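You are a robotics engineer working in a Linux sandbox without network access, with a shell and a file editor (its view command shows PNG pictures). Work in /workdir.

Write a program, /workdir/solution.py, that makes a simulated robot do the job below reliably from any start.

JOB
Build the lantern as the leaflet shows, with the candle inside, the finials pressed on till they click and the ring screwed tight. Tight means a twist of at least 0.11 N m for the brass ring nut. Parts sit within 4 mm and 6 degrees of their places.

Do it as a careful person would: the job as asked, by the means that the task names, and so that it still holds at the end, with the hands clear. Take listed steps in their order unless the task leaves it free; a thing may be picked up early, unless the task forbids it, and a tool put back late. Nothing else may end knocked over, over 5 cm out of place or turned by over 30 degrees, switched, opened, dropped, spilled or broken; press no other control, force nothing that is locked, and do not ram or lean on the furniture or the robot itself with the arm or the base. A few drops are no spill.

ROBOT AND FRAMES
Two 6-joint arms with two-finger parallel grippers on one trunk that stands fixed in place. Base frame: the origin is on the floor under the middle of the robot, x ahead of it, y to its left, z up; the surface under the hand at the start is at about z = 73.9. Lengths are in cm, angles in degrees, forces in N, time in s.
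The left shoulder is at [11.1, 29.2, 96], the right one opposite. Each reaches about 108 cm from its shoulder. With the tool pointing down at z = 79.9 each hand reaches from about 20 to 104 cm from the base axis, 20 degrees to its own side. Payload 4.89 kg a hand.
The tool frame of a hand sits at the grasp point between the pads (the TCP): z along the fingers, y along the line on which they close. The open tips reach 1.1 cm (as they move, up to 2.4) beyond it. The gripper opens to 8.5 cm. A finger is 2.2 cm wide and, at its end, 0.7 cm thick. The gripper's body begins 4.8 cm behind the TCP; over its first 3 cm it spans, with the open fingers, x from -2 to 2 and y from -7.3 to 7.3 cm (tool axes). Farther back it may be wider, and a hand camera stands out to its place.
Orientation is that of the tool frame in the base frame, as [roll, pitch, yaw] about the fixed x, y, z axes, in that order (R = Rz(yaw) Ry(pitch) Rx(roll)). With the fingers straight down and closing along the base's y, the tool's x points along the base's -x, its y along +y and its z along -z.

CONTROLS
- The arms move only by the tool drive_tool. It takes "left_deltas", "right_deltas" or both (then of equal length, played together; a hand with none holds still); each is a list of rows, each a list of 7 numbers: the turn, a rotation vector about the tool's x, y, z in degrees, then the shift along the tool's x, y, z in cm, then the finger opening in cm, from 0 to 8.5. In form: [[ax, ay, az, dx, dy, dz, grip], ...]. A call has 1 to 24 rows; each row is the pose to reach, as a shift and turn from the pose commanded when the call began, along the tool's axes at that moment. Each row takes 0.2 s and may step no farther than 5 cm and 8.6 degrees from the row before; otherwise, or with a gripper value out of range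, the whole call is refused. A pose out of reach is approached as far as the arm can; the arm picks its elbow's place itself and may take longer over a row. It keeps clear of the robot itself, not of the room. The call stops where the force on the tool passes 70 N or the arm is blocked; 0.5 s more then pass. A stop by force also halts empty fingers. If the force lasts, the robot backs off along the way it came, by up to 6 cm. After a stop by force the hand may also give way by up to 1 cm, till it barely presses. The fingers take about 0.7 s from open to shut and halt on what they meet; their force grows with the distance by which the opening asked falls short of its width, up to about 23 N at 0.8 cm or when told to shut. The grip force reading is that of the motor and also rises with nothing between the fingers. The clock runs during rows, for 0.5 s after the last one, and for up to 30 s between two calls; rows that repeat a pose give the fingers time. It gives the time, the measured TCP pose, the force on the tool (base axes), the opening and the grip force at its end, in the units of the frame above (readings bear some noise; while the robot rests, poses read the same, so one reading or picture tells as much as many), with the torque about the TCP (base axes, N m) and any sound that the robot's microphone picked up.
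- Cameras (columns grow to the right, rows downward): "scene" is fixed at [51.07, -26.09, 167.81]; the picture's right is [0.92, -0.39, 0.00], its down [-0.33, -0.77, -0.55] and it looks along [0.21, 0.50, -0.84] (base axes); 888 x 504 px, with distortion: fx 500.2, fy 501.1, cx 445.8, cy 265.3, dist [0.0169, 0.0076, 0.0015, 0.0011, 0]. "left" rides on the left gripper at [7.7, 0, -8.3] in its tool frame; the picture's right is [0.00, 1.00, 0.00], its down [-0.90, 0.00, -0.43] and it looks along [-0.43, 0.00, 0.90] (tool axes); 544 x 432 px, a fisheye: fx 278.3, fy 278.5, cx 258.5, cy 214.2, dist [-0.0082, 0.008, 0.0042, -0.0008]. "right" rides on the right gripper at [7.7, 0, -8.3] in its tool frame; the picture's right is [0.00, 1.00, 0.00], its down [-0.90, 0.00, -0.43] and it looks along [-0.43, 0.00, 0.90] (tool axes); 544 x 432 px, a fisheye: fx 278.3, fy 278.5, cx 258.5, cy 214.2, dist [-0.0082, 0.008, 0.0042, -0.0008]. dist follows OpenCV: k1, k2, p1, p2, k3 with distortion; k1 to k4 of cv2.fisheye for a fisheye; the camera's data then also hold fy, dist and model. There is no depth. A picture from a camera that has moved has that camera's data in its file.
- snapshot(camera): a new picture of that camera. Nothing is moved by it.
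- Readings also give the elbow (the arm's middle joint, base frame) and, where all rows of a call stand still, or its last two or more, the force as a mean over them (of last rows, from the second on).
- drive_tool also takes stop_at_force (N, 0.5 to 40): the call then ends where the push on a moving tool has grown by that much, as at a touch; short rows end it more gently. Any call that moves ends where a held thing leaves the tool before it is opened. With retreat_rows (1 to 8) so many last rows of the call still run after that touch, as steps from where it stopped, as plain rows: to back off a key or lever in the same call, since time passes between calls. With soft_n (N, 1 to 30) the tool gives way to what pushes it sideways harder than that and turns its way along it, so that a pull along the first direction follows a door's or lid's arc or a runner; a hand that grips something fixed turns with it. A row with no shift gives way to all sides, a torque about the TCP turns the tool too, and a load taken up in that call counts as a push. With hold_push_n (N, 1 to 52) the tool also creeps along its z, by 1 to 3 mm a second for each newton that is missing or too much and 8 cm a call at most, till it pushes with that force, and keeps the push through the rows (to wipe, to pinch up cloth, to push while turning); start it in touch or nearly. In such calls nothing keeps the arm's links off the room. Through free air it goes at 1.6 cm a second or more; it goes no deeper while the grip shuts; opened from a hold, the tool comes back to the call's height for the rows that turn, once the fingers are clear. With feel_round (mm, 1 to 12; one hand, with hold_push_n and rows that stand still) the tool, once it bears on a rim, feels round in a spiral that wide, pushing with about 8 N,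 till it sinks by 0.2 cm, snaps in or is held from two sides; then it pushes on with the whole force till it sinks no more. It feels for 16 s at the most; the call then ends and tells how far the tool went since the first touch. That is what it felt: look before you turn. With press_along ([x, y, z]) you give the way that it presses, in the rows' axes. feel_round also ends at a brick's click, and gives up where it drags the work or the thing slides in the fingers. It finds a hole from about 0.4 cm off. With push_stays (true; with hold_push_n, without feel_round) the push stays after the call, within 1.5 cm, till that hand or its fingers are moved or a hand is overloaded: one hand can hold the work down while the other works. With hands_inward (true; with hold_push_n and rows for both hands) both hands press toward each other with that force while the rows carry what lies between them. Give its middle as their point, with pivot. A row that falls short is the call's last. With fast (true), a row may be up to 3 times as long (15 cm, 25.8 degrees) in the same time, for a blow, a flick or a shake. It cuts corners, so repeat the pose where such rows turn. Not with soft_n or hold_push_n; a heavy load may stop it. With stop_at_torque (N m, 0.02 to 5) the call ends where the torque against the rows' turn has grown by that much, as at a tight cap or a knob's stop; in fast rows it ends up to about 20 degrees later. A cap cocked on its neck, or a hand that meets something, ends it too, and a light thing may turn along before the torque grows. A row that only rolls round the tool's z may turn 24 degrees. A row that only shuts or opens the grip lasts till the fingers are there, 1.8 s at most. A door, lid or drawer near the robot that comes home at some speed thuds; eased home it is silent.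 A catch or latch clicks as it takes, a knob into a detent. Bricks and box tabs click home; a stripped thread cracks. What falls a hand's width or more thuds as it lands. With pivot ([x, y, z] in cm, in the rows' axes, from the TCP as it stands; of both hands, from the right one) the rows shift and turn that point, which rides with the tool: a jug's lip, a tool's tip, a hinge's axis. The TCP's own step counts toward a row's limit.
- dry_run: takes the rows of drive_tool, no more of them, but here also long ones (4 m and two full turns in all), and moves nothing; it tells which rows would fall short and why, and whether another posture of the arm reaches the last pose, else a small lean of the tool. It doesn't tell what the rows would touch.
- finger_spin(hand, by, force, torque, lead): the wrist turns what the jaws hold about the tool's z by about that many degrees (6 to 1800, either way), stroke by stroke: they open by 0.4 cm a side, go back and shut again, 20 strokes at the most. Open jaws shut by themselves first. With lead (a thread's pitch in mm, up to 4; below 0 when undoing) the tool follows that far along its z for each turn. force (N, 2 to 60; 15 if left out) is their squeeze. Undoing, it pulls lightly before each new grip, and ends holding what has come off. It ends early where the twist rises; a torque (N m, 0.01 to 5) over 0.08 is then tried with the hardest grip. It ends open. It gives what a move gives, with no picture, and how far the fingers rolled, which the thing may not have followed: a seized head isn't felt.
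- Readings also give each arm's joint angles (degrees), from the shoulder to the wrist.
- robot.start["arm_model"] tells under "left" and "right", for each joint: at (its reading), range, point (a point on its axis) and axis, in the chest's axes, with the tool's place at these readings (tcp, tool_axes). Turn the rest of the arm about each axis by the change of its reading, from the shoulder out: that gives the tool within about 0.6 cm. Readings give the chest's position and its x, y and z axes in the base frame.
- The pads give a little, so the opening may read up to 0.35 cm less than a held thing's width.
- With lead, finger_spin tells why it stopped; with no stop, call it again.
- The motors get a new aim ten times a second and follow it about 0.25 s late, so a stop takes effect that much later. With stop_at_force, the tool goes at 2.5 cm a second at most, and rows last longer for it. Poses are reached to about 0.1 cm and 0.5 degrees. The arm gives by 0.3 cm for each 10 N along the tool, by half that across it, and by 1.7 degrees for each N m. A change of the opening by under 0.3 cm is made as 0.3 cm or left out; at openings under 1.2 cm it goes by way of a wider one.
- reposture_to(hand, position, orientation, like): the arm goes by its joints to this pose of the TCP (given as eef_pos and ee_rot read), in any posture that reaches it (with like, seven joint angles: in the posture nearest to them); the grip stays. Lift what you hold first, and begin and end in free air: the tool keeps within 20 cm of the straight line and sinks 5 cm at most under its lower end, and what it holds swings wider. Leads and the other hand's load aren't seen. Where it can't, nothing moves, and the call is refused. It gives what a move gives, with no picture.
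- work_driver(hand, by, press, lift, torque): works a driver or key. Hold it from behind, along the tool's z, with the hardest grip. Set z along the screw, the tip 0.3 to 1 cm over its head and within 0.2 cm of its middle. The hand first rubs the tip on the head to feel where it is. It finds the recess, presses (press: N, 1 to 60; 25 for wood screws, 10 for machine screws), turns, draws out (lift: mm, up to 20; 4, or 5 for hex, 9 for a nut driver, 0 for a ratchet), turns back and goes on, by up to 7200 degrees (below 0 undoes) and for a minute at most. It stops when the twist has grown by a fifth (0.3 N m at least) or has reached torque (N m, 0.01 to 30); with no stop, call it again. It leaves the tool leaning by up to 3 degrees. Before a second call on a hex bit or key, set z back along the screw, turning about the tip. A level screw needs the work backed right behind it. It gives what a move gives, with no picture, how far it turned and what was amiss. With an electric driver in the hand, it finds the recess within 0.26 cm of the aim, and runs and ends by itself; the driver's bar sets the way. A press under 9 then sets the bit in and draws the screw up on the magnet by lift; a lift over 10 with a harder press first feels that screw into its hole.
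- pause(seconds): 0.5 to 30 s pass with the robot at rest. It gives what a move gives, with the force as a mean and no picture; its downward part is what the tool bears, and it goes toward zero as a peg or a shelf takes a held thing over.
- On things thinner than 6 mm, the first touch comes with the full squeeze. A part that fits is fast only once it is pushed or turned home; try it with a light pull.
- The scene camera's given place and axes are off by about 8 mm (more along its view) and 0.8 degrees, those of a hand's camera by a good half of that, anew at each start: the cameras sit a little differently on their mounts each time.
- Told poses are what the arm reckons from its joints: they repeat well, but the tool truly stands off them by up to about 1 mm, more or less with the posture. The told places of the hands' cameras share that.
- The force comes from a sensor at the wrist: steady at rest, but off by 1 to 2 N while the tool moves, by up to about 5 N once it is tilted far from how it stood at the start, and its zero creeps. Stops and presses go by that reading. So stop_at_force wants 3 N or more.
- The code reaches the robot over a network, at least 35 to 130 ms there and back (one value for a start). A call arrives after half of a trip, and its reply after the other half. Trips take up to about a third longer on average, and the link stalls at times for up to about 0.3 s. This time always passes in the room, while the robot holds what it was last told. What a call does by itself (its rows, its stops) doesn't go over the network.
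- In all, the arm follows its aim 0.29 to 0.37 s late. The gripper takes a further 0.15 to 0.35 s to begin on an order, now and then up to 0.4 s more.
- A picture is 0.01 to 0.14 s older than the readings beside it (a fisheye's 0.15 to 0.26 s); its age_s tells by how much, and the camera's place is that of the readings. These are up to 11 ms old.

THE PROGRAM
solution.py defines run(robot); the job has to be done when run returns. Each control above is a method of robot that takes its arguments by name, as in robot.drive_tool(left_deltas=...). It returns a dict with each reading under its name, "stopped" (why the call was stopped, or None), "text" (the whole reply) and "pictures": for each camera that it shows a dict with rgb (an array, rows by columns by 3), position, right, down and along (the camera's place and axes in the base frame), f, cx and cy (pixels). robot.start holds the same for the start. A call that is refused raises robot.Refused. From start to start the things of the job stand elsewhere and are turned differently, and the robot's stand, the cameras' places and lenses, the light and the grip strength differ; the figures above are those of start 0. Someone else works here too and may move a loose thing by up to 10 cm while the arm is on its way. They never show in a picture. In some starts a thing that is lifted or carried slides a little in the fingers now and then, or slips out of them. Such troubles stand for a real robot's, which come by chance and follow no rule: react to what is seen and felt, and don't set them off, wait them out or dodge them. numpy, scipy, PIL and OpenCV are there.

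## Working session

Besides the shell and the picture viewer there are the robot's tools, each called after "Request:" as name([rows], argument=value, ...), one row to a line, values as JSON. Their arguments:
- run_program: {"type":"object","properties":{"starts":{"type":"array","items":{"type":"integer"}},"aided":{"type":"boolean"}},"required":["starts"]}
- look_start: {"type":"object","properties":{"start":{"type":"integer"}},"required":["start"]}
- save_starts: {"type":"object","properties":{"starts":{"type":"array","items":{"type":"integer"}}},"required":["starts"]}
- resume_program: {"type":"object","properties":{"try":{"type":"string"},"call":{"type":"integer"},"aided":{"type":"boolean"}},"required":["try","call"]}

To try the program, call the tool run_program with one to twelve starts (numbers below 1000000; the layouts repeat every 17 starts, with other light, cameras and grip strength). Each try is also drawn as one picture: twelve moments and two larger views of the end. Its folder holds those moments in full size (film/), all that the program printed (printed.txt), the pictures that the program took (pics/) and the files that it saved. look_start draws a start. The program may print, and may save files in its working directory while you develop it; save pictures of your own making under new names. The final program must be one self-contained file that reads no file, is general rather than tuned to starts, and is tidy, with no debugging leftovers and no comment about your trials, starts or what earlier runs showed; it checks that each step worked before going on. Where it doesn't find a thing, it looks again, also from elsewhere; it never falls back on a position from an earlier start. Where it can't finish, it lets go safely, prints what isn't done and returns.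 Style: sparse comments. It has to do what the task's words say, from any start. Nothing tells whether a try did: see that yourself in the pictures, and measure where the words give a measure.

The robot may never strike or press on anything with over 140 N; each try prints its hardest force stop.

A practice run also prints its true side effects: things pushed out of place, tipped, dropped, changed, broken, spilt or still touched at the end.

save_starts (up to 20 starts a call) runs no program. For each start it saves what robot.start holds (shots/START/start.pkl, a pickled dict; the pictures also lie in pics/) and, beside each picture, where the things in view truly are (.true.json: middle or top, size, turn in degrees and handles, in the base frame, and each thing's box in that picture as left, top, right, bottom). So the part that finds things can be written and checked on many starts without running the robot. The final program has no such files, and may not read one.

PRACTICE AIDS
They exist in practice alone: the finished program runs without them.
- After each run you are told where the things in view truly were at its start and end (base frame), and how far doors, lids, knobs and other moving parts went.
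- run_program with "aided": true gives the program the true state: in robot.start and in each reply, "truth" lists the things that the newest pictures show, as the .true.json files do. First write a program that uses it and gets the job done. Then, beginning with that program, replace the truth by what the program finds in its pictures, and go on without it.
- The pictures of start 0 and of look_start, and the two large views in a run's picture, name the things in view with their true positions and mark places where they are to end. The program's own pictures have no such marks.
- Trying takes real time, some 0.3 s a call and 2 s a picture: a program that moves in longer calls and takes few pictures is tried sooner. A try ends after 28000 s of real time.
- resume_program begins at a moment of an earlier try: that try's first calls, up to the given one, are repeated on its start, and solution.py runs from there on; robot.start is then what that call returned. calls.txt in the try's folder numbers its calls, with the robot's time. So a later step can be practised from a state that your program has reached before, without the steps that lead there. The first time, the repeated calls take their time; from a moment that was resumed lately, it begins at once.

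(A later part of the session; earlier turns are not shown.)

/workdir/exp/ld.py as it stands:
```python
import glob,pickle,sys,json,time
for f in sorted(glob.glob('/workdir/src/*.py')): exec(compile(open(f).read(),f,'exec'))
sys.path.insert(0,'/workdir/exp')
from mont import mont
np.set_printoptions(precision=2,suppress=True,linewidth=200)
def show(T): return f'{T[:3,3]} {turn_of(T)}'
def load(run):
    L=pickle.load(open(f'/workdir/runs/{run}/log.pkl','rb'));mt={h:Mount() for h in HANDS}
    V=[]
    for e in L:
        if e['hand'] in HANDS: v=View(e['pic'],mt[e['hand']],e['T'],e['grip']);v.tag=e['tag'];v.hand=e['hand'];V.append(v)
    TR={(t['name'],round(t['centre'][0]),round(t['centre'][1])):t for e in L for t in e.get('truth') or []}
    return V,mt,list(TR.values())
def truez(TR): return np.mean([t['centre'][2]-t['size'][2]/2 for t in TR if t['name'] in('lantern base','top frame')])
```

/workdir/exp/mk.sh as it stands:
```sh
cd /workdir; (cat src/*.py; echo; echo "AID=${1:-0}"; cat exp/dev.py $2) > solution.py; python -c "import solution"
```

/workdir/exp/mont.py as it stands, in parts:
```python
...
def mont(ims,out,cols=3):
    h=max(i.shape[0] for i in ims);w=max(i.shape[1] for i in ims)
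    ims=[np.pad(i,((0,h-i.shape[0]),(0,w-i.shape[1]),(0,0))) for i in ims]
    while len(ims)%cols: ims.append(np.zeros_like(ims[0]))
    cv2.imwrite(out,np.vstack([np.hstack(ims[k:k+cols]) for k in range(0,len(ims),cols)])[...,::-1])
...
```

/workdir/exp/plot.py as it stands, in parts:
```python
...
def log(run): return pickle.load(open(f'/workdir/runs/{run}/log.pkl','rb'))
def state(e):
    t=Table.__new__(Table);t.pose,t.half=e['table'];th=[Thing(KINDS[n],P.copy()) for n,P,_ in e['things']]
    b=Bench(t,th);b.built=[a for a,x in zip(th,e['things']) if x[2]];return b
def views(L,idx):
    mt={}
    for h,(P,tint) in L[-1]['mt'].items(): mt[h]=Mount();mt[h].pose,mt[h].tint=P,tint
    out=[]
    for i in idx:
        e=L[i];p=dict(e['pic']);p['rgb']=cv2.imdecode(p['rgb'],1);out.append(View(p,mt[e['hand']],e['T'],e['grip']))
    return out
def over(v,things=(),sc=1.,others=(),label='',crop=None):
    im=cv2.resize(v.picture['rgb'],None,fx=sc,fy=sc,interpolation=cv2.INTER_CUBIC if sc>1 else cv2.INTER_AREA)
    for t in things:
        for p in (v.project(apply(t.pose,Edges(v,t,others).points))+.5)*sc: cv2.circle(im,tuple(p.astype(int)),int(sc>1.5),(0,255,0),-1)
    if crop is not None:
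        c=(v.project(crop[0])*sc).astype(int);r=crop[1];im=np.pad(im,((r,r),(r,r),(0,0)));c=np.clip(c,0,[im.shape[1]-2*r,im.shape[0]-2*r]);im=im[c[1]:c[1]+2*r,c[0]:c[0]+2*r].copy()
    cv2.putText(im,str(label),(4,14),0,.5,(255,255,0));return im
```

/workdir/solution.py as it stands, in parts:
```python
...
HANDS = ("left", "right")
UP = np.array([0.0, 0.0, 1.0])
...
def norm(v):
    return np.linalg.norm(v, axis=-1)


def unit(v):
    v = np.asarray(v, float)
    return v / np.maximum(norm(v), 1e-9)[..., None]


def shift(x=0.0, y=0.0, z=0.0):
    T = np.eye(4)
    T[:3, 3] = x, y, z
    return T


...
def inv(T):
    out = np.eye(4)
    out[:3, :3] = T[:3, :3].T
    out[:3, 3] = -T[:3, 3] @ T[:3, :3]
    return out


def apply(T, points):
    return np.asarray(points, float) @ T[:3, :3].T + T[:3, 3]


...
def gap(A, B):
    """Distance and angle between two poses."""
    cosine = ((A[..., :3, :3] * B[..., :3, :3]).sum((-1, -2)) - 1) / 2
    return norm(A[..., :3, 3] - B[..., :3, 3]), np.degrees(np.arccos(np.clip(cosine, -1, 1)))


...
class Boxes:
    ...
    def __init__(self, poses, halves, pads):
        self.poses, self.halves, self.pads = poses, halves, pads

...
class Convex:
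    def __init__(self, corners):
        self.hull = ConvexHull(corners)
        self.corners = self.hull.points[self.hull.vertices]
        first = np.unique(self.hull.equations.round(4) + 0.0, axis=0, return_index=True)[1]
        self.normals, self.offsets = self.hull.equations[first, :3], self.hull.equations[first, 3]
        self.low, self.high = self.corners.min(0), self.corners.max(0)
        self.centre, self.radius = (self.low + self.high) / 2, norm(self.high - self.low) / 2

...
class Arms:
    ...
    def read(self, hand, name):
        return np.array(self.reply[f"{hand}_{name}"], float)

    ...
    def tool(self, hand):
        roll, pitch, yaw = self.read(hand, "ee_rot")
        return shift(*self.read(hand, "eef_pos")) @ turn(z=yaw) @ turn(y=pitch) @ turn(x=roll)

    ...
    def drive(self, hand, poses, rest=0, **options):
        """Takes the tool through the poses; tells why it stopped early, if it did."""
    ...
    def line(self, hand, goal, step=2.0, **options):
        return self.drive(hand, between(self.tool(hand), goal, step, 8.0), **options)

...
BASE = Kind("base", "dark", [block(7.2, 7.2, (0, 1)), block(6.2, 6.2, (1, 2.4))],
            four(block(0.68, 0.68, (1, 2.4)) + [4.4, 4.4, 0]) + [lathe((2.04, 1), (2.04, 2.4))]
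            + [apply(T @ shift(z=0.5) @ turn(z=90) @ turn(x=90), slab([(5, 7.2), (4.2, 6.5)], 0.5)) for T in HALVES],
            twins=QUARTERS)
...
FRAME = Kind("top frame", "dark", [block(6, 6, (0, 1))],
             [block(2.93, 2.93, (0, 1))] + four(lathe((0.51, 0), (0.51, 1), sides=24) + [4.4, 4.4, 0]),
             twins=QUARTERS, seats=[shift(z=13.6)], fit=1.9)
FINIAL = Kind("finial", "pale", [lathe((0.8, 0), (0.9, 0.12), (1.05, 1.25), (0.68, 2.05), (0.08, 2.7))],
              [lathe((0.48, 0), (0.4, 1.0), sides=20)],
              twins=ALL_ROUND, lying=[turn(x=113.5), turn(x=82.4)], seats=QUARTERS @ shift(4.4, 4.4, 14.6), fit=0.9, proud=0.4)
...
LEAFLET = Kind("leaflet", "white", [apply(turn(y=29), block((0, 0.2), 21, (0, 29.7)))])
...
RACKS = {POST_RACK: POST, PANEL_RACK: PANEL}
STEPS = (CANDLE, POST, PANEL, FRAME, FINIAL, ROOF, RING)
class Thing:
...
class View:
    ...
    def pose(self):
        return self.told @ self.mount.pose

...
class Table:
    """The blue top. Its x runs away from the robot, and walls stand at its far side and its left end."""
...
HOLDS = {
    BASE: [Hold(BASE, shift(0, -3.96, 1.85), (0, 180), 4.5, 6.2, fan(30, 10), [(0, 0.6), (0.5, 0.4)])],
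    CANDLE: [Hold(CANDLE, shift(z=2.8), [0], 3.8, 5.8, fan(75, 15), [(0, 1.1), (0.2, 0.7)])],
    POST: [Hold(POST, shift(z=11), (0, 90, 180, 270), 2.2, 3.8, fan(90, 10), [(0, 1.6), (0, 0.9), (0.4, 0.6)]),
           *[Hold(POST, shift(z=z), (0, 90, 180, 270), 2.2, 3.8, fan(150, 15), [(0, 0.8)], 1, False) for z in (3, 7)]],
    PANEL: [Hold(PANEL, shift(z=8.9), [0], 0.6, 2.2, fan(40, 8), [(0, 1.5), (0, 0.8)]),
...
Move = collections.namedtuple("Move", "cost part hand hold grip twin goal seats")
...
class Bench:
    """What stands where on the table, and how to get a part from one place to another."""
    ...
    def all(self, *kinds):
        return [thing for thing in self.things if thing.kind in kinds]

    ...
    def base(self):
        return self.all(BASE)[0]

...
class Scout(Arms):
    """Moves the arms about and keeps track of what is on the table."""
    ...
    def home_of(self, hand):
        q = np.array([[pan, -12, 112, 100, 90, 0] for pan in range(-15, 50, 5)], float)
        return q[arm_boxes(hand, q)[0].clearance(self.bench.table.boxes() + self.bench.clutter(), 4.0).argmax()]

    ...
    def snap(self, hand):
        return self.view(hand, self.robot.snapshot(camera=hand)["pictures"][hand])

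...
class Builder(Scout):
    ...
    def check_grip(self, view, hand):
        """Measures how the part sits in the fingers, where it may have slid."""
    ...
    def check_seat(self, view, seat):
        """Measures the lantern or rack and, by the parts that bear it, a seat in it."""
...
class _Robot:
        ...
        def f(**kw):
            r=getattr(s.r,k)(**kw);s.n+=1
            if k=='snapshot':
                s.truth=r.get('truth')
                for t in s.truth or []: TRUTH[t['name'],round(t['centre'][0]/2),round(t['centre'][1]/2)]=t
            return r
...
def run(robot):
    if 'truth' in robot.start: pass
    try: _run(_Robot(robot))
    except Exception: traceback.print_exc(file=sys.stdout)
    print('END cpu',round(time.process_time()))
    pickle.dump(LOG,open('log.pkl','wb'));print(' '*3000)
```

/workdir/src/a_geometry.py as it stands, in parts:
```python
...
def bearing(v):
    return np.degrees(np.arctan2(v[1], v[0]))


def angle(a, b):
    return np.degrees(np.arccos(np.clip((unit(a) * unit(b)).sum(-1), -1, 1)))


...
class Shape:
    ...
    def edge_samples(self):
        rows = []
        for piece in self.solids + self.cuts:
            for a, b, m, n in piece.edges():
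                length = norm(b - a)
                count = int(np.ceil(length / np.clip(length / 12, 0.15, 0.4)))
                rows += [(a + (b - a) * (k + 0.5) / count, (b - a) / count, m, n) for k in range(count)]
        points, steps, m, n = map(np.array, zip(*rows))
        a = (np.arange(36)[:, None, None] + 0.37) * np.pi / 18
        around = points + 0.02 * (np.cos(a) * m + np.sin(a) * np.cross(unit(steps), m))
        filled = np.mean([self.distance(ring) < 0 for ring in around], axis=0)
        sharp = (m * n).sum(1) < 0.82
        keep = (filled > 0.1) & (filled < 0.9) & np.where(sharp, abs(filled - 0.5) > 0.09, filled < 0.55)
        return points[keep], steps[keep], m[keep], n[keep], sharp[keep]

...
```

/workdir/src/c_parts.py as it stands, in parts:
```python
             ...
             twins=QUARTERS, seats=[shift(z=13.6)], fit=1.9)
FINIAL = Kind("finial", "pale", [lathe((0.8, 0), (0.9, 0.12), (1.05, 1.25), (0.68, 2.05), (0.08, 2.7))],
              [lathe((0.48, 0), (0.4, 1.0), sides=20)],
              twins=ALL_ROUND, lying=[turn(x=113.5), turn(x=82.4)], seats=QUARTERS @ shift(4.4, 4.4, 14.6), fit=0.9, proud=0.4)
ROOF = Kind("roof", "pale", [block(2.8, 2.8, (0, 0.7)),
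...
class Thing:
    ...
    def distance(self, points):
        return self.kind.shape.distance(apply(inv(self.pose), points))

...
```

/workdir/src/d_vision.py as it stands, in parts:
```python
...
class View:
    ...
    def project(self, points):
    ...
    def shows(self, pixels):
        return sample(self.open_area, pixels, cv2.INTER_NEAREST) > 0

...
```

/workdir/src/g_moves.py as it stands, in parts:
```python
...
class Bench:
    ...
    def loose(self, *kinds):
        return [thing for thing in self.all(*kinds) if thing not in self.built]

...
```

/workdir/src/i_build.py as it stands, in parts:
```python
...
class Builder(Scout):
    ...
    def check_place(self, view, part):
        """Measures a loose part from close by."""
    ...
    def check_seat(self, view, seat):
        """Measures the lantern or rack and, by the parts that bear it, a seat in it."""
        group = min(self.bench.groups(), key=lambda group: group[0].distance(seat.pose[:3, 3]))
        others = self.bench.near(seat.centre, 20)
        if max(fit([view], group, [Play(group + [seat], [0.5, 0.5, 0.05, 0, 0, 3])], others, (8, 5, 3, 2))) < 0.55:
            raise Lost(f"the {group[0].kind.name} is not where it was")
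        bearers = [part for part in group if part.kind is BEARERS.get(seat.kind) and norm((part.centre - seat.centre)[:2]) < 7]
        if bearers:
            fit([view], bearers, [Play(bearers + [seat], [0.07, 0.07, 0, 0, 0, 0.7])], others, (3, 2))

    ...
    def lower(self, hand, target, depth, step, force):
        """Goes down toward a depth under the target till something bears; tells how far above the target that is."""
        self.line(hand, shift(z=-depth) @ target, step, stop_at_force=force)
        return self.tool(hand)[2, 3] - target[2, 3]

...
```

```bash
cd /workdir && cat > exp/res2.py <<'EOF'
# several "run:pic" states at once; the one whose tool pose matches is taken
import sys,pickle,base64
S=[]
for item in sys.argv[1].split():
    run,i=item.split(':');e=pickle.load(open(f'/workdir/runs/{run}/log.pkl','rb'))[int(i)]
    S.append({k:e[k] for k in('things','table','mt','hand','load','T')});print(item,'call',e['call'],e['tag'])
open('/workdir/exp/_res.py','w').write(f'''
import base64
STS=pickle.loads(base64.b64decode({base64.b64encode(pickle.dumps(S))!r}))
def _init(s,robot):
    robot.start=robot.pause(seconds=.5)
    Arms.__init__(s,robot);s.mounts=collections.defaultdict(Mount);s.load={{}};s.grooved=set()
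    ST=min(STS,key=lambda st:gap(st['T'],s.tool(st['hand']))[0]);s.hand=ST['hand']
    for h,(P,t) in ST['mt'].items(): s.mounts[h].pose,s.mounts[h].tint=P,t
    K={{k.name:k for k in (BASE,LEAFLET,*RACKS,*STEPS)}}
    t=Table.__new__(Table);t.pose,t.half=ST['table'];s.bench=Bench(t,[]);s.home={{h:s.home_of(h) for h in HANDS}};s.parked=set()
    th=s.bench.things=[Thing(K[n],P) for n,P,_ in ST['things']];s.bench.built=[a for a,x in zip(th,ST['things']) if x[2]]
    for h,(k,g) in ST['load'].items():
        p=th[k];s.g0=p.pose@g;now=s.tool(h)@inv(g);s.grip[h]=0
        goals=[shift(z=p.kind.proud)@s.bench.base.pose@x@w for x in p.kind.seats for w in p.kind.twins]
        s.load[h]=Move(0,p,h,HOLDS[p.kind][0],g,None,min(goals,key=lambda G:sum(gap(G,now))),True)
Scout.__init__=_init
def _sv(s):
    s.grooved=set(s.bench.things);s.fastened=[t for t in s.bench.built if t.kind is FINIAL]
Scout.survey=_sv
if any(x[2] for x in STS[0]['things']): Bench.best_site=lambda s:s.base.pose;Bench.next_clearing=lambda s,x:None
'''+(open(sys.argv[2]).read() if len(sys.argv)>2 else ''))
EOF
cat > exp/x2.py <<'EOF'
def _run(robot):
    b=Builder(robot);h=b.hand;b.grasp=b.g0;m=b.load[h];seat=Thing(FINIAL,m.goal)
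    def tr(tag):
        v=b.snap(h);P=b.tool(h)@inv(b.load[h].grip);c=apply(P,[0,0,1.35])
        t=min(robot.truth,key=lambda t:norm(t['centre']-c));f=[t for t in robot.truth if t['name']=='top frame'][0]
        print(tag,'est',c,P[:3,2],'true',t['centre'],t['tilt'],t['foot_top_z'],'frame',b.bench.all(FRAME)[0].centre,f['centre']);return v
    v=tr('nominal');b.check_grip(v,h);b.check_seat(v,seat);tr('fit')
    target=seat.pose@b.load[h].grip;print('u',b.tool(h)[:3,2])
    b.line(h,shift(z=1.0)@target,1.0,rest=1)
    b.drive(h,[b.tool(h)],rest=3,hold_push_n=6,feel_round=5,press_along=(-b.tool(h)[2,:3]).tolist())
    print([l for l in b.reply['text'].split('\n') if not l.startswith(('left','right'))],'off',b.tool(h)[:3,3]-target[:3,3]);tr('after')
EOF
python exp/res2.py "025_start6:73 025_start3:94 025_start3:108 025_start4:63" exp/x2.py; sh exp/mk.sh 0 exp/_res.py; sed -i "s/;print(' '\*3000)//" solution.py
```

```text
025_start6:73 call 283 insert
025_start3:94 call 346 insert
025_start3:108 call 407 insert
025_start4:63 call 256 insert
```

Request:
resume_program(try="025_start6", call=283, aided=true)

```text
start 6: the program ran to its end; ended at 614 s after 6 calls; force stops 0; side effects: la finial0 is still touched; picture: runs/026_start6/film.png
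truly, at the start (base frame, cm): lantern base middle [82.4, 22.1, 75.0], turned -85.0 degrees; grooved post middle [83.3, 52.3, 81.5], turned -74.0 degrees; lantern panel middle [90.9, -6.3, 79.9], turned 9.0 degrees; grooved post middle [84.9, 46.9, 81.5], turned 106.0 degrees; lantern panel middle [91.6, -10.8, 79.9], turned 9.0 degrees; grooved post middle [86.4, 41.5, 81.5], turned 16.0 degrees; lantern panel middle [92.2, -15.4, 79.9], turned 9.0 degrees; grooved post middle [88.0, 36.2, 81.5], turned -164.0 degrees; lantern panel middle [92.9, -19.9, 79.9], turned 9.0 degrees; battery candle middle [72.4, 37.8, 76.6], turned 177.0 degrees; top frame middle [83.6, 3.6, 74.3], turned 10.0 degrees; lantern roof middle [91.9, -29.8, 76.8], turned -58.0 degrees; pointed finial middle [90.7, 61.4, 74.6], turned -119.0 degrees; pointed finial middle [64.7, 55.7, 74.6], turned -170.0 degrees; pointed finial middle [72.6, 31.9, 74.6], turned -169.0 degrees; pointed finial middle [74.2, 4.4, 74.6], turned -16.0 degrees
truly, at the end (base frame, cm): lantern base middle [77.9, -6.7, 75.0], turned -171.0 degrees; grooved post middle [72.7, -3.0, 82.1], turned -81.0 degrees; lantern panel middle [73.4, -7.3, 81.7], turned -81.0 degrees; grooved post middle [74.1, -11.7, 82.1], turned 8.0 degrees; lantern panel middle [77.0, -2.3, 81.8], turned 9.0 degrees; grooved post middle [82.8, -10.3, 82.1], turned 100.0 degrees; lantern panel middle [82.1, -6.0, 81.7], turned 100.0 degrees; grooved post middle [81.3, -1.6, 82.1], turned -172.0 degrees; lantern panel middle [78.5, -11.0, 81.7], turned 9.0 degrees; battery candle middle [77.9, -6.7, 77.6], turned -98.0 degrees; top frame middle [77.6, -6.7, 87.9], turned 10.0 degrees; lantern roof middle [91.9, -29.8, 76.8], turned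 -58.0 degrees; pointed finial middle [81.2, -1.9, 90.7], turned 117.0 degrees; pointed finial middle [82.7, -10.3, 89.8], turned -171.0 degrees; pointed finial middle [74.2, 4.4, 74.6], turned -16.0 degrees; panel block middle [91.9, -13.1, 75.1], turned 9.0 degrees
  #0nominal est [81.6  -1.56 93.56] [ 0. -0.  1.] true [81.5, -1.6, 93.6] 2 [92.2, 95.0] frame [78.09 -6.68 87.82] [78.0, -6.7, 87.9]
  grip [ 0.12  0.02 -0.15][ 0.2 -3.6  1.7] [0.77]
  lantern [ 0.11 -0.18 -0.  ] 0.5 0.95 0.95
  #1fit est [81.54 -1.5  93.7 ] [-0.   -0.07  1.  ] true [81.5, -1.6, 93.6] 2 [92.2, 95.0] frame [78.09 -6.68 87.82] [78.0, -6.7, 87.9]
u [ 0.38 -0.87 -0.31]
   c5 push_n6,round5,_along[-0.9698720152847469, -0.026310264313205593, 0.24219009880520112]  d[-0.57  0.02 -0.31] z90.64 F[ 4. -1.  9.] M-0.26 w2.05 
['time_s: 613.5', 'the left tool went since the first touch: [-0.55, 0.01, 0.02]', 'chest position: [-0.03, -0.02, 96.01]', 'chest axes: [[1.0, 0.0, 0.0002], [0.0, 1.0, 0.0], [-0.0002, 0.0, 1.0]]'] off [-0.57 -0.06  0.65]
  #2after est [81.21 -1.87 90.74] [-0.01  0.01  1.  ] true [81.2, -1.9, 90.7] 5 [89.3, 92.1] frame [78.09 -6.68 87.82] [77.6, -6.7, 87.9]
END cpu 1
```

Request:
resume_program(try="025_start3", call=407, aided=true)

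```text
start 3: the program ran to its end; ended at 826 s after 6 calls; force stops 0; side effects: la finial2 is still touched; la frame is still touched; picture: runs/027_start3/film.png
truly, at the start (base frame, cm): lantern base middle [88.0, 6.3, 74.9], turned 83.0 degrees; grooved post middle [89.2, 48.1, 81.4], turned -97.0 degrees; lantern panel middle [92.1, -12.5, 79.8], turned -3.0 degrees; grooved post middle [88.5, 42.6, 81.4], turned 83.0 degrees; lantern panel middle [91.9, -17.1, 79.8], turned -3.0 degrees; grooved post middle [87.9, 37.0, 81.4], turned -7.0 degrees; lantern panel middle [91.7, -21.7, 79.8], turned -3.0 degrees; grooved post middle [87.2, 31.5, 81.4], turned 173.0 degrees; lantern panel middle [91.5, -26.3, 79.8], turned -3.0 degrees; battery candle middle [74.0, 19.6, 76.5], turned 51.0 degrees; top frame middle [74.8, -14.6, 74.2], turned -158.0 degrees; lantern roof middle [75.6, -36.0, 76.8], turned -92.0 degrees; pointed finial middle [78.9, 35.7, 74.5], turned -48.0 degrees; pointed finial middle [74.3, 39.0, 74.5], turned -111.0 degrees; pointed finial middle [97.4, 49.7, 74.5], turned 89.0 degrees; pointed finial middle [84.8, 23.0, 74.5], turned 137.0 degrees
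truly, at the end (base frame, cm): lantern base middle [70.5, 13.0, 74.9], turned -180.0 degrees; grooved post middle [66.2, 17.2, 82.0], turned -87.0 degrees; lantern panel middle [66.2, 12.8, 81.7], turned 90.0 degrees; grooved post middle [66.2, 8.4, 82.0], turned 1.0 degrees; lantern panel middle [70.6, 17.2, 81.6], turned 0.0 degrees; grooved post middle [75.0, 8.4, 82.0], turned 90.0 degrees; lantern panel middle [70.6, 8.4, 81.6], turned -180.0 degrees; grooved post middle [75.0, 17.3, 82.1], turned -176.0 degrees; lantern panel middle [75.0, 12.9, 81.7], turned 89.0 degrees; battery candle middle [70.5, 12.9, 77.5], turned 148.0 degrees; top frame middle [70.6, 12.7, 87.9], turned 90.0 degrees; lantern roof middle [75.6, -36.0, 76.8], turned -92.0 degrees; pointed finial middle [75.1, 17.1, 89.8], turned 60.0 degrees; pointed finial middle [66.3, 8.2, 89.7], turned -156.0 degrees; pointed finial middle [66.4, 17.1, 89.9], turned 166.0 degrees; pointed finial middle [75.1, 8.3, 89.7], turned 53.0 degrees
  #0nominal est [65.88 17.38 93.51] [-0.01 -0.    1.  ] true [66.0, 17.5, 93.4] 6 [91.9, 94.8] frame [70.37 13.08 87.88] [70.3, 13.1, 87.8]
  grip [ 0.06 -0.   -0.07][-0.9 -1.5 -1.7] [0.68]
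  lantern [-0.09 -0.01 -0.03] 0.0 0.81 0.8
  #1fit est [65.85 17.39 93.6 ] [0.02 0.03 1.  ] true [66.0, 17.5, 93.4] 6 [91.9, 94.8] frame [70.28 13.07 87.85] [70.3, 13.1, 87.8]
u [ 0.9   0.01 -0.43]
   c5 push_n6,round5,_along[-0.9099612708765432, 0.02892753829321622, 0.41368307075953803]  d[ 0.25 -0.49 -1.01] z90.45 F[-0.  9.  7.] M-0.93 w2.04 
['time_s: 826.2', 'the right tool went since the first touch: [0.31, -0.47, 0.08]', 'chest position: [-0.0, -0.01, 95.99]', 'chest axes: [[1.0, 0.0, 0.0002], [0.0, 1.0, 0.0], [-0.0002, 0.0, 1.0]]'] off [ 0.27 -0.46  0.03]
  #2after est [66.14 16.98 90.14] [-0. -0.  1.] true [66.4, 17.1, 89.9] 4 [88.4, 91.3] frame [70.28 13.07 87.85] [70.6, 12.7, 87.9]
END cpu 1
```

```bash
cd /workdir && sed -i 's/key=lambda group: group\[0\].distance(seat.pose\[:3, 3\]))/key=lambda group: group[0].distance(np.r_[seat.pose[:2, 3], group[0].centre[2]]))/' src/i_build.py && cat > exp/x2.py <<'EOF'
Arms.drive=Arms.drive.__closure__[2].cell_contents;Builder.check_seat=Builder.check_seat.__closure__[2].cell_contents
def _run(robot):
    b=Builder(robot);h=b.hand;b.grasp=b.g0;m=b.load[h];seat=Thing(FINIAL,m.goal)
    u=unit(b.tool(h)[:3,2]*[1,1,0]);w=np.cross(UP,u);print(u,w)
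    for a,c in [(0,0)]+[(x,0) for x in(.08,-.08,.16,-.16,.24,-.24,.32,-.32)]+[(0,x) for x in(.08,-.08,.16,-.16,.24,-.24)]+[(0,0)]:
        b.check_seat(b.snap(h),seat);target=shift(*a*u+c*w)@seat.pose@m.grip
        P=b.tool(h)@inv(m.grip);e=apply(P,[0,0,1.35]);t=min(robot.truth,key=lambda t:norm(t['centre']-e));f=[t for t in robot.truth if t['name']=='top frame'][0]
        b.line(h,shift(z=1.1)@target,1.0,rest=2);d=b.tool(h)[:3,3]-(seat.pose@m.grip)[:3,3]
        s=b.lower(h,target,0,.12,3);d2=b.tool(h)[:3,3]-(seat.pose@m.grip)[:3,3]
        print(f' u {d@u:.2f} {d2@u:.2f} v {d@w:.2f} {d2@w:.2f} short {s:.2f}','true-est',t['centre']-e,t['tilt'],f['centre']-b.bench.all(FRAME)[0].centre)
        b.line(h,shift(z=2.5)@target,1.0,rest=1)
EOF
python exp/res2.py "025_start6:73 025_start3:94 025_start3:108 025_start4:63" exp/x2.py >/dev/null; sh exp/mk.sh 0 exp/_res.py; sed -i "s/;print(' '\*3000)//" solution.py; python -c "import solution as s;print(s.Arms.drive)"
```

```text
<function Arms.drive at 0x7f55b14be020>
```

Request:
resume_program(try="025_start6", call=283, aided=true)

```text
start 6: the program ran to its end; ended at 689 s after 65 calls; force stops 0; side effects: la finial0 is still touched; picture: runs/028_start6/film.png
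truly, at the start (base frame, cm): lantern base middle [82.4, 22.1, 75.0], turned -85.0 degrees; grooved post middle [83.3, 52.3, 81.5], turned -74.0 degrees; lantern panel middle [90.9, -6.3, 79.9], turned 9.0 degrees; grooved post middle [84.9, 46.9, 81.5], turned 106.0 degrees; lantern panel middle [91.6, -10.8, 79.9], turned 9.0 degrees; grooved post middle [86.4, 41.5, 81.5], turned 16.0 degrees; lantern panel middle [92.2, -15.4, 79.9], turned 9.0 degrees; grooved post middle [88.0, 36.2, 81.5], turned -164.0 degrees; lantern panel middle [92.9, -19.9, 79.9], turned 9.0 degrees; battery candle middle [72.4, 37.8, 76.6], turned 177.0 degrees; top frame middle [83.6, 3.6, 74.3], turned 10.0 degrees; lantern roof middle [91.9, -29.8, 76.8], turned -58.0 degrees; pointed finial middle [90.7, 61.4, 74.6], turned -119.0 degrees; pointed finial middle [64.7, 55.7, 74.6], turned -170.0 degrees; pointed finial middle [72.6, 31.9, 74.6], turned -169.0 degrees; pointed finial middle [74.2, 4.4, 74.6], turned -16.0 degrees
truly, at the end (base frame, cm): lantern base middle [77.9, -6.7, 75.0], turned -171.0 degrees; grooved post middle [72.9, -3.0, 82.1], turned -81.0 degrees; lantern panel middle [73.6, -7.3, 81.7], turned -81.0 degrees; grooved post middle [74.2, -11.7, 82.1], turned 7.0 degrees; lantern panel middle [77.2, -2.3, 81.7], turned 9.0 degrees; grooved post middle [83.0, -10.4, 82.1], turned 99.0 degrees; lantern panel middle [82.3, -6.0, 81.7], turned 99.0 degrees; grooved post middle [81.6, -1.6, 82.1], turned -171.0 degrees; lantern panel middle [78.6, -11.1, 81.7], turned 9.0 degrees; battery candle middle [77.9, -6.7, 77.6], turned -98.0 degrees; top frame middle [77.9, -6.7, 87.9], turned 9.0 degrees; lantern roof middle [91.9, -29.8, 76.8], turned -58.0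 degrees; pointed finial middle [81.5, -1.6, 92.7], turned 116.0 degrees; pointed finial middle [83.0, -10.4, 89.7], turned -171.0 degrees; pointed finial middle [74.2, 4.4, 74.6], turned -16.0 degrees; panel block middle [91.9, -13.1, 75.1], turned 9.0 degrees
[ 0.4  -0.92 -0.  ] [ 0.92  0.4  -0.  ]
  #0 u -0.01 0.01 v -0.02 -0.02 short -0.01 true-est [-0.11 -0.03  0.03] 2 [-0.04  0.    0.08]
  #1 u 0.07 0.07 v 0.11 -0.02 short 0.05 true-est [-0.12 -0.04  0.05] 2 [-0.03  0.01  0.08]
  #2 u -0.04 -0.09 v -0.04 0.03 short 0.25 true-est [-0.08  0.02  0.12] 2 [-0.04 -0.    0.1 ]
  #3 u 0.15 0.10 v 0.03 0.00 short -0.06 true-est [-0.14  0.04  0.06] 2 [-0.05  0.01  0.08]
  #4 u -0.13 -0.13 v 0.01 -0.04 short -0.04 true-est [-0.19 -0.02  0.12] 2 [-0.07  0.02  0.09]
  #5 u 0.25 0.26 v 0.00 0.01 short 0.48 true-est [-0.1  -0.    0.04] 2 [-0.06  0.05  0.1 ]
  #6 u -0.26 -0.26 v -0.00 -0.02 short 0.22 true-est [-0.12  0.03  0.07] 2 [-0.09  0.04  0.08]
  #7 u 0.33 0.32 v 0.04 -0.00 short 0.47 true-est [-0.16 -0.01  0.04] 2 [-0.07  0.01  0.09]
  #8 u -0.29 -0.36 v -0.04 -0.02 short 0.32 true-est [-0.1   0.05  0.14] 2 [-0.09  0.04  0.07]
  #9 u 0.04 0.05 v 0.01 0.13 short -0.03 true-est [-0.11  0.    0.07] 2 [-0.1  -0.03  0.1 ]
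  #10 u -0.01 -0.03 v -0.04 -0.05 short -0.03 true-est [-0.12 -0.03  0.08] 2 [-0.09  0.06  0.1 ]
  #11 u 0.03 -0.01 v 0.14 0.15 short 0.21 true-est [-0.12  0.01  0.08] 2 [-0.09  0.05  0.1 ]
  #12 u -0.03 -0.03 v -0.15 -0.15 short -0.02 true-est [-0.08  0.03  0.12] 2 [-0.06 -0.03  0.08]
  #13 u -0.02 0.07 v 0.27 0.23 short -0.02 true-est [-0.11  0.02  0.06] 2 [-0.06  0.07  0.07]
  #14 u -0.04 0.00 v -0.18 -0.26 short 0.44 true-est [-0.14  0.01  0.04] 2 [-0.06 -0.03  0.08]
  #15 u -0.00 -0.00 v 0.01 0.01 short 0.02 true-est [-0.11  0.03  0.11] 2 [-0.07 -0.01  0.09]
END cpu 3
```

```bash
cd /workdir && cat > exp/t14.py <<'EOF'
exec(open('/workdir/exp/plot.py').read())
ims=[]
for item in sys.argv[1].split():
    run,idx=item.split(':');L=log(run);idx=[int(x) for x in idx.split(',')]
    for i,v in zip(idx,views(L,idx)):
        b=state(L[i]);p=min(b.loose(*STEPS),key=lambda t:t.distance(v.tool[:3,3]-6*UP))
        B=Builder.__new__(Builder);B.bench=b;P0=p.pose
        try: B.check_place(v,p)
        except Failed as e: print(i,e)
        print(i,p.centre-apply(P0,p.kind.shape.centre),round(bearing(P0[:3,2])),round(bearing(p.pose[:3,2])),p.pose[2,2].round(2))
        sc=float(sys.argv[2])
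        for th in ([],[p]): ims.append(over(v,th,sc,b.things,i,(p.centre,int(sys.argv[3]))))
mont(ims,'v/a.png',int(sys.argv[4]))
EOF
python exp/t14.py "025_start6:65,66,72 025_start3:93,102,104,105,106,107 025_start4:51,52,62" 3.5 100 8
```

```text
65 [0.01 0.05 0.  ] 148 157 -0.4
66 [0.09 0.03 0.  ] 157 150 -0.4
72 [-0.22  0.03 -0.  ] -104 -102 -0.4
93 [-0.1  -0.19  0.  ] -79 -81 -0.4
102 [ 0.14  0.09 -0.  ] 93 67 -0.4
104 [-0.14  0.09  0.  ] 136 141 -0.4
105 [-0.02  0.08  0.  ] 141 125 -0.4
106 [-0.01 -0.02  0.  ] 125 144 -0.4
107 [0.01 0.01 0.  ] 144 123 -0.4
51 [ 0.17 -0.14 -0.  ] -58 -52 -0.4
52 [0.02 0.05 0.  ] -52 -50 -0.4
62 [0.22 0.1  0.  ] 19 20 -0.4
```

View /workdir/v/a.png

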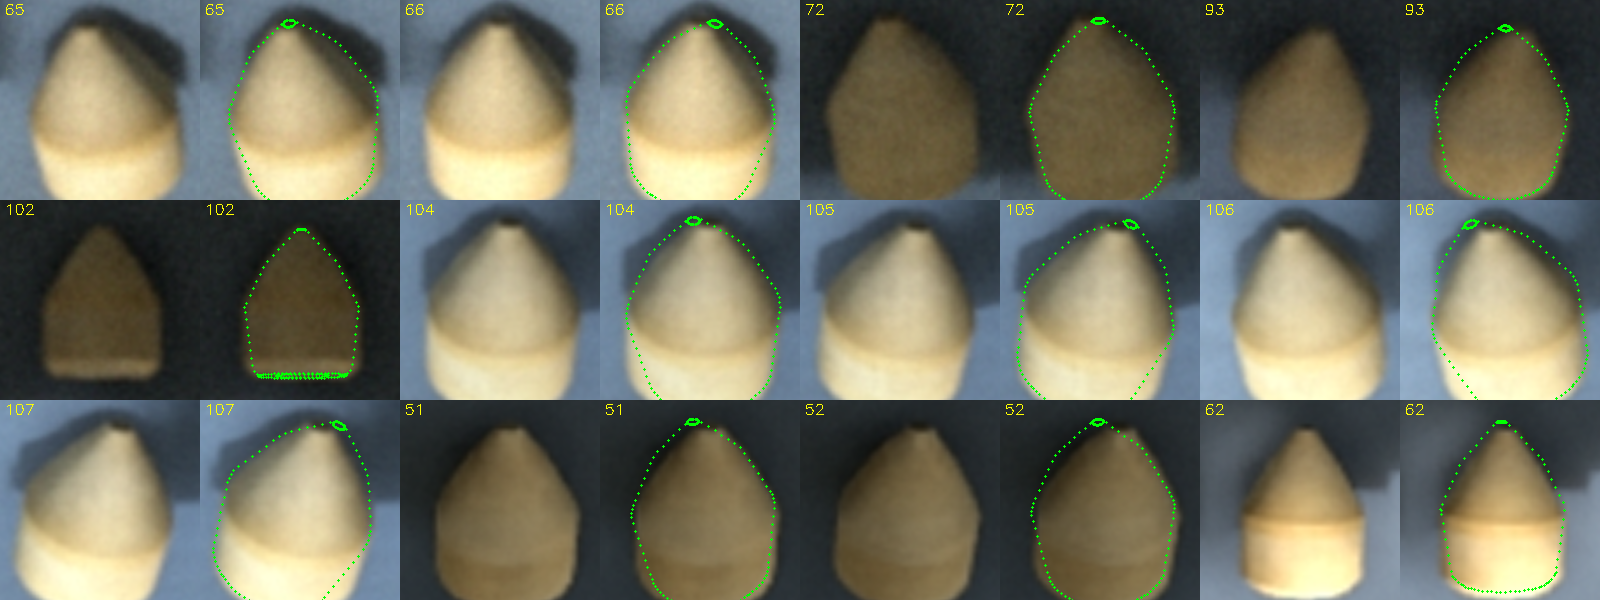

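```bash
cd /workdir && python - <<'EOF'
import json,glob
seen=set()
for f in sorted(glob.glob('/workdir/shots/*/pics/*scene*.true.json'))[:6]:
    d=json.load(open(f));d=d if isinstance(d,list) else d.get('things',d)
    print([(t['tilt'],t['size']) for t in d if 'finial' in t['name']])
EOF
cat > exp/t15.py <<'EOF'
exec(open('/workdir/exp/plot.py').read())
c=[]
for run in ('025_start3','025_start4','025_start6'):
    L=log(run)
    for i,e in enumerate(L[:130]):
        b=state(e);v=None
        for p in b.built:
            if p.kind is FINIAL:
                eye=np.array(e['pic']['position']);d=norm(eye-p.centre);a=angle(eye-p.centre,UP)
                if d<22 and a>45:
                    v=v or views(L,[i])[0]
                    if v.shows(v.project(apply(p.pose,FINIAL.shape.corners))).all(): c.append((d-a/4,run,i,v,p,a))
c.sort(key=lambda x:x[0]);ims=[];done=set()
for d,run,i,v,p,a in c:
    k=(run,round(a/5))
    if k in done: continue
    done.add(k);sc=norm(v.eye-p.centre)/2.8
    for th in([],[p]): ims.append(over(v,th,sc,[],f'{run[-1]} {i} {a:.0f}',(p.centre,180)))
mont(ims[:8],'v/a.png',4)
EOF
python exp/t15.py
```

```text
[(113, [2.1, 2.1, 2.7]), (113, [2.1, 2.1, 2.7]), (113, [2.1, 2.1, 2.7]), (113, [2.1, 2.1, 2.7])]
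[(113, [2.1, 2.1, 2.7]), (113, [2.1, 2.1, 2.7]), (113, [2.1, 2.1, 2.7]), (113, [2.1, 2.1, 2.7])]
[(113, [2.1, 2.1, 2.7]), (113, [2.1, 2.1, 2.7]), (113, [2.1, 2.1, 2.7]), (113, [2.1, 2.1, 2.7])]
[(113, [2.1, 2.1, 2.7]), (113, [2.1, 2.1, 2.7]), (113, [2.1, 2.1, 2.7]), (113, [2.1, 2.1, 2.7])]
[(113, [2.1, 2.1, 2.7]), (113, [2.1, 2.1, 2.7]), (113, [2.1, 2.1, 2.7]), (113, [2.1, 2.1, 2.7])]
[(113, [2.1, 2.1, 2.7]), (113, [2.1, 2.1, 2.7]), (113, [2.1, 2.1, 2.7]), (113, [2.1, 2.1, 2.7])]
```

View /workdir/v/a.png

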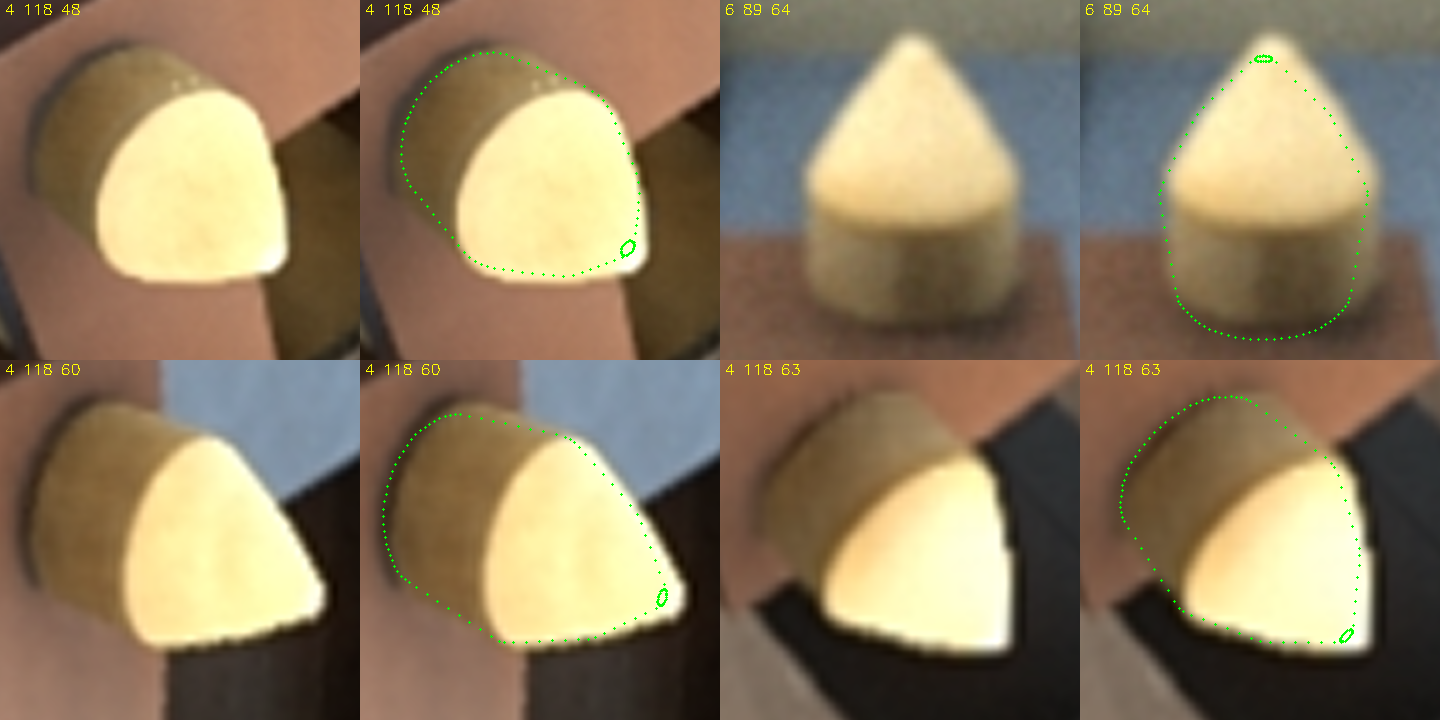

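```bash
cd /workdir && sed -i 's/lathe((0.8, 0), (0.9, 0.12), (1.05, 1.25), (0.68, 2.05), (0.08, 2.7))/lathe((0.99, 0), (1.05, 0.12), (1.05, 1.2), (0.13, 2.7))/; s/turn(x=82.4)/turn(x=90)/' src/c_parts.py && sed -i 's/sum(1) < 0.82/sum(1) < 0.86/' src/a_geometry.py && python exp/t14.py "025_start6:65,66,72 025_start3:93,102,104,105,106,107 025_start4:51,52,62" 3.2 100 8
```

```text
65 [-0.31  0.22 -0.  ] 148 159 -0.4
66 [-0.28  0.12 -0.  ] 157 161 -0.4
72 [-0.29 -0.26 -0.  ] -104 -99 -0.4
93 [-0.05 -0.48 -0.  ] -79 -86 -0.4
102 [ 0.16  0.15 -0.  ] 93 68 -0.4
104 [-0.44  0.42 -0.  ] 136 133 -0.4
105 [-0.36  0.32 -0.  ] 141 135 -0.4
106 [-0.19  0.28 -0.  ] 125 132 -0.4
107 [-0.33  0.23 -0.  ] 144 135 -0.4
51 [ 0.37 -0.34 -0.  ] -58 -55 -0.4
52 [ 0.22 -0.22 -0.  ] -52 -49 -0.4
62 [ 0.29  0.14 -0.  ] 19 18 -0.4
```

View /workdir/v/a.png

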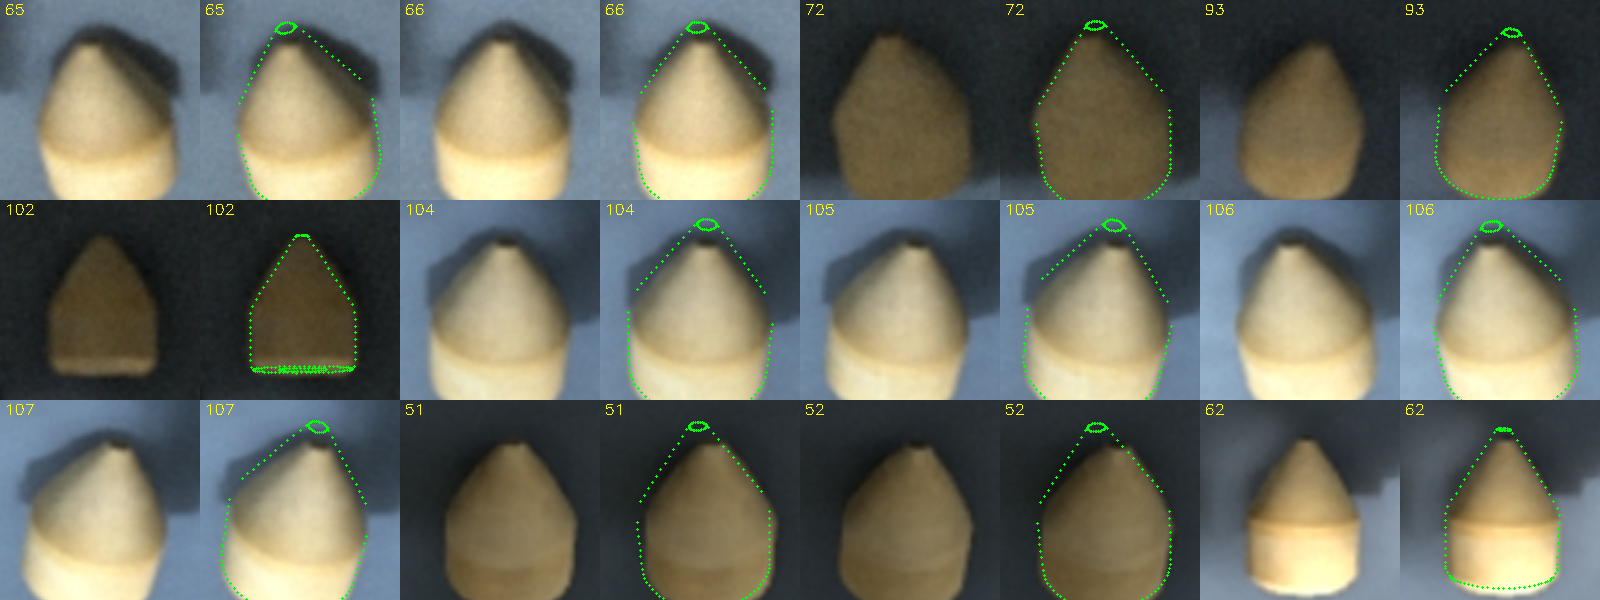

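```bash
cd /workdir && sed -i 's/abs(filled - 0.5) > 0.09/abs(filled - 0.5) > 0.07/' src/a_geometry.py && cat > exp/t16.py <<'EOF'
exec(open('/workdir/exp/plot.py').read())
ims=[[],[],[]]
for item in sys.argv[1].split():
    run,idx=item.split(':');L=log(run);idx=[int(x) for x in idx.split(',')]
    for i,v in zip(idx,views(L,idx)):
        b=state(L[i]);p=min(b.loose(*STEPS),key=lambda t:t.distance(v.tool[:3,3]-6*UP))
        x,y=v.project(p.centre if L[i]['tag']=='pick' else apply(v.tool,[0,0,1.8])).astype(int)
        c=v.balanced[y-40:y+40,x-40:x+40]+.002;R,G,B=c[...,0],c[...,1],c[...,2]
        for k,f in enumerate([v.picture['rgb'][y-40:y+40,x-40:x+40]/255,np.log(G/B)/1.3,np.sqrt(np.maximum(G-B,0)/(G-B).max())]):
            f=np.clip(f*255,0,255).astype(np.uint8);f=f if f.ndim==3 else np.dstack([f]*3)
            ims[k].append(cv2.resize(f,None,fx=2,fy=2,interpolation=cv2.INTER_CUBIC))
mont(sum(ims,[]),'v/a.png',len(ims[0]))
EOF
python exp/t16.py "025_start6:65,72,73 025_start3:93,94,104,108 025_start4:51,62,63"
```

```text
(no output)
```

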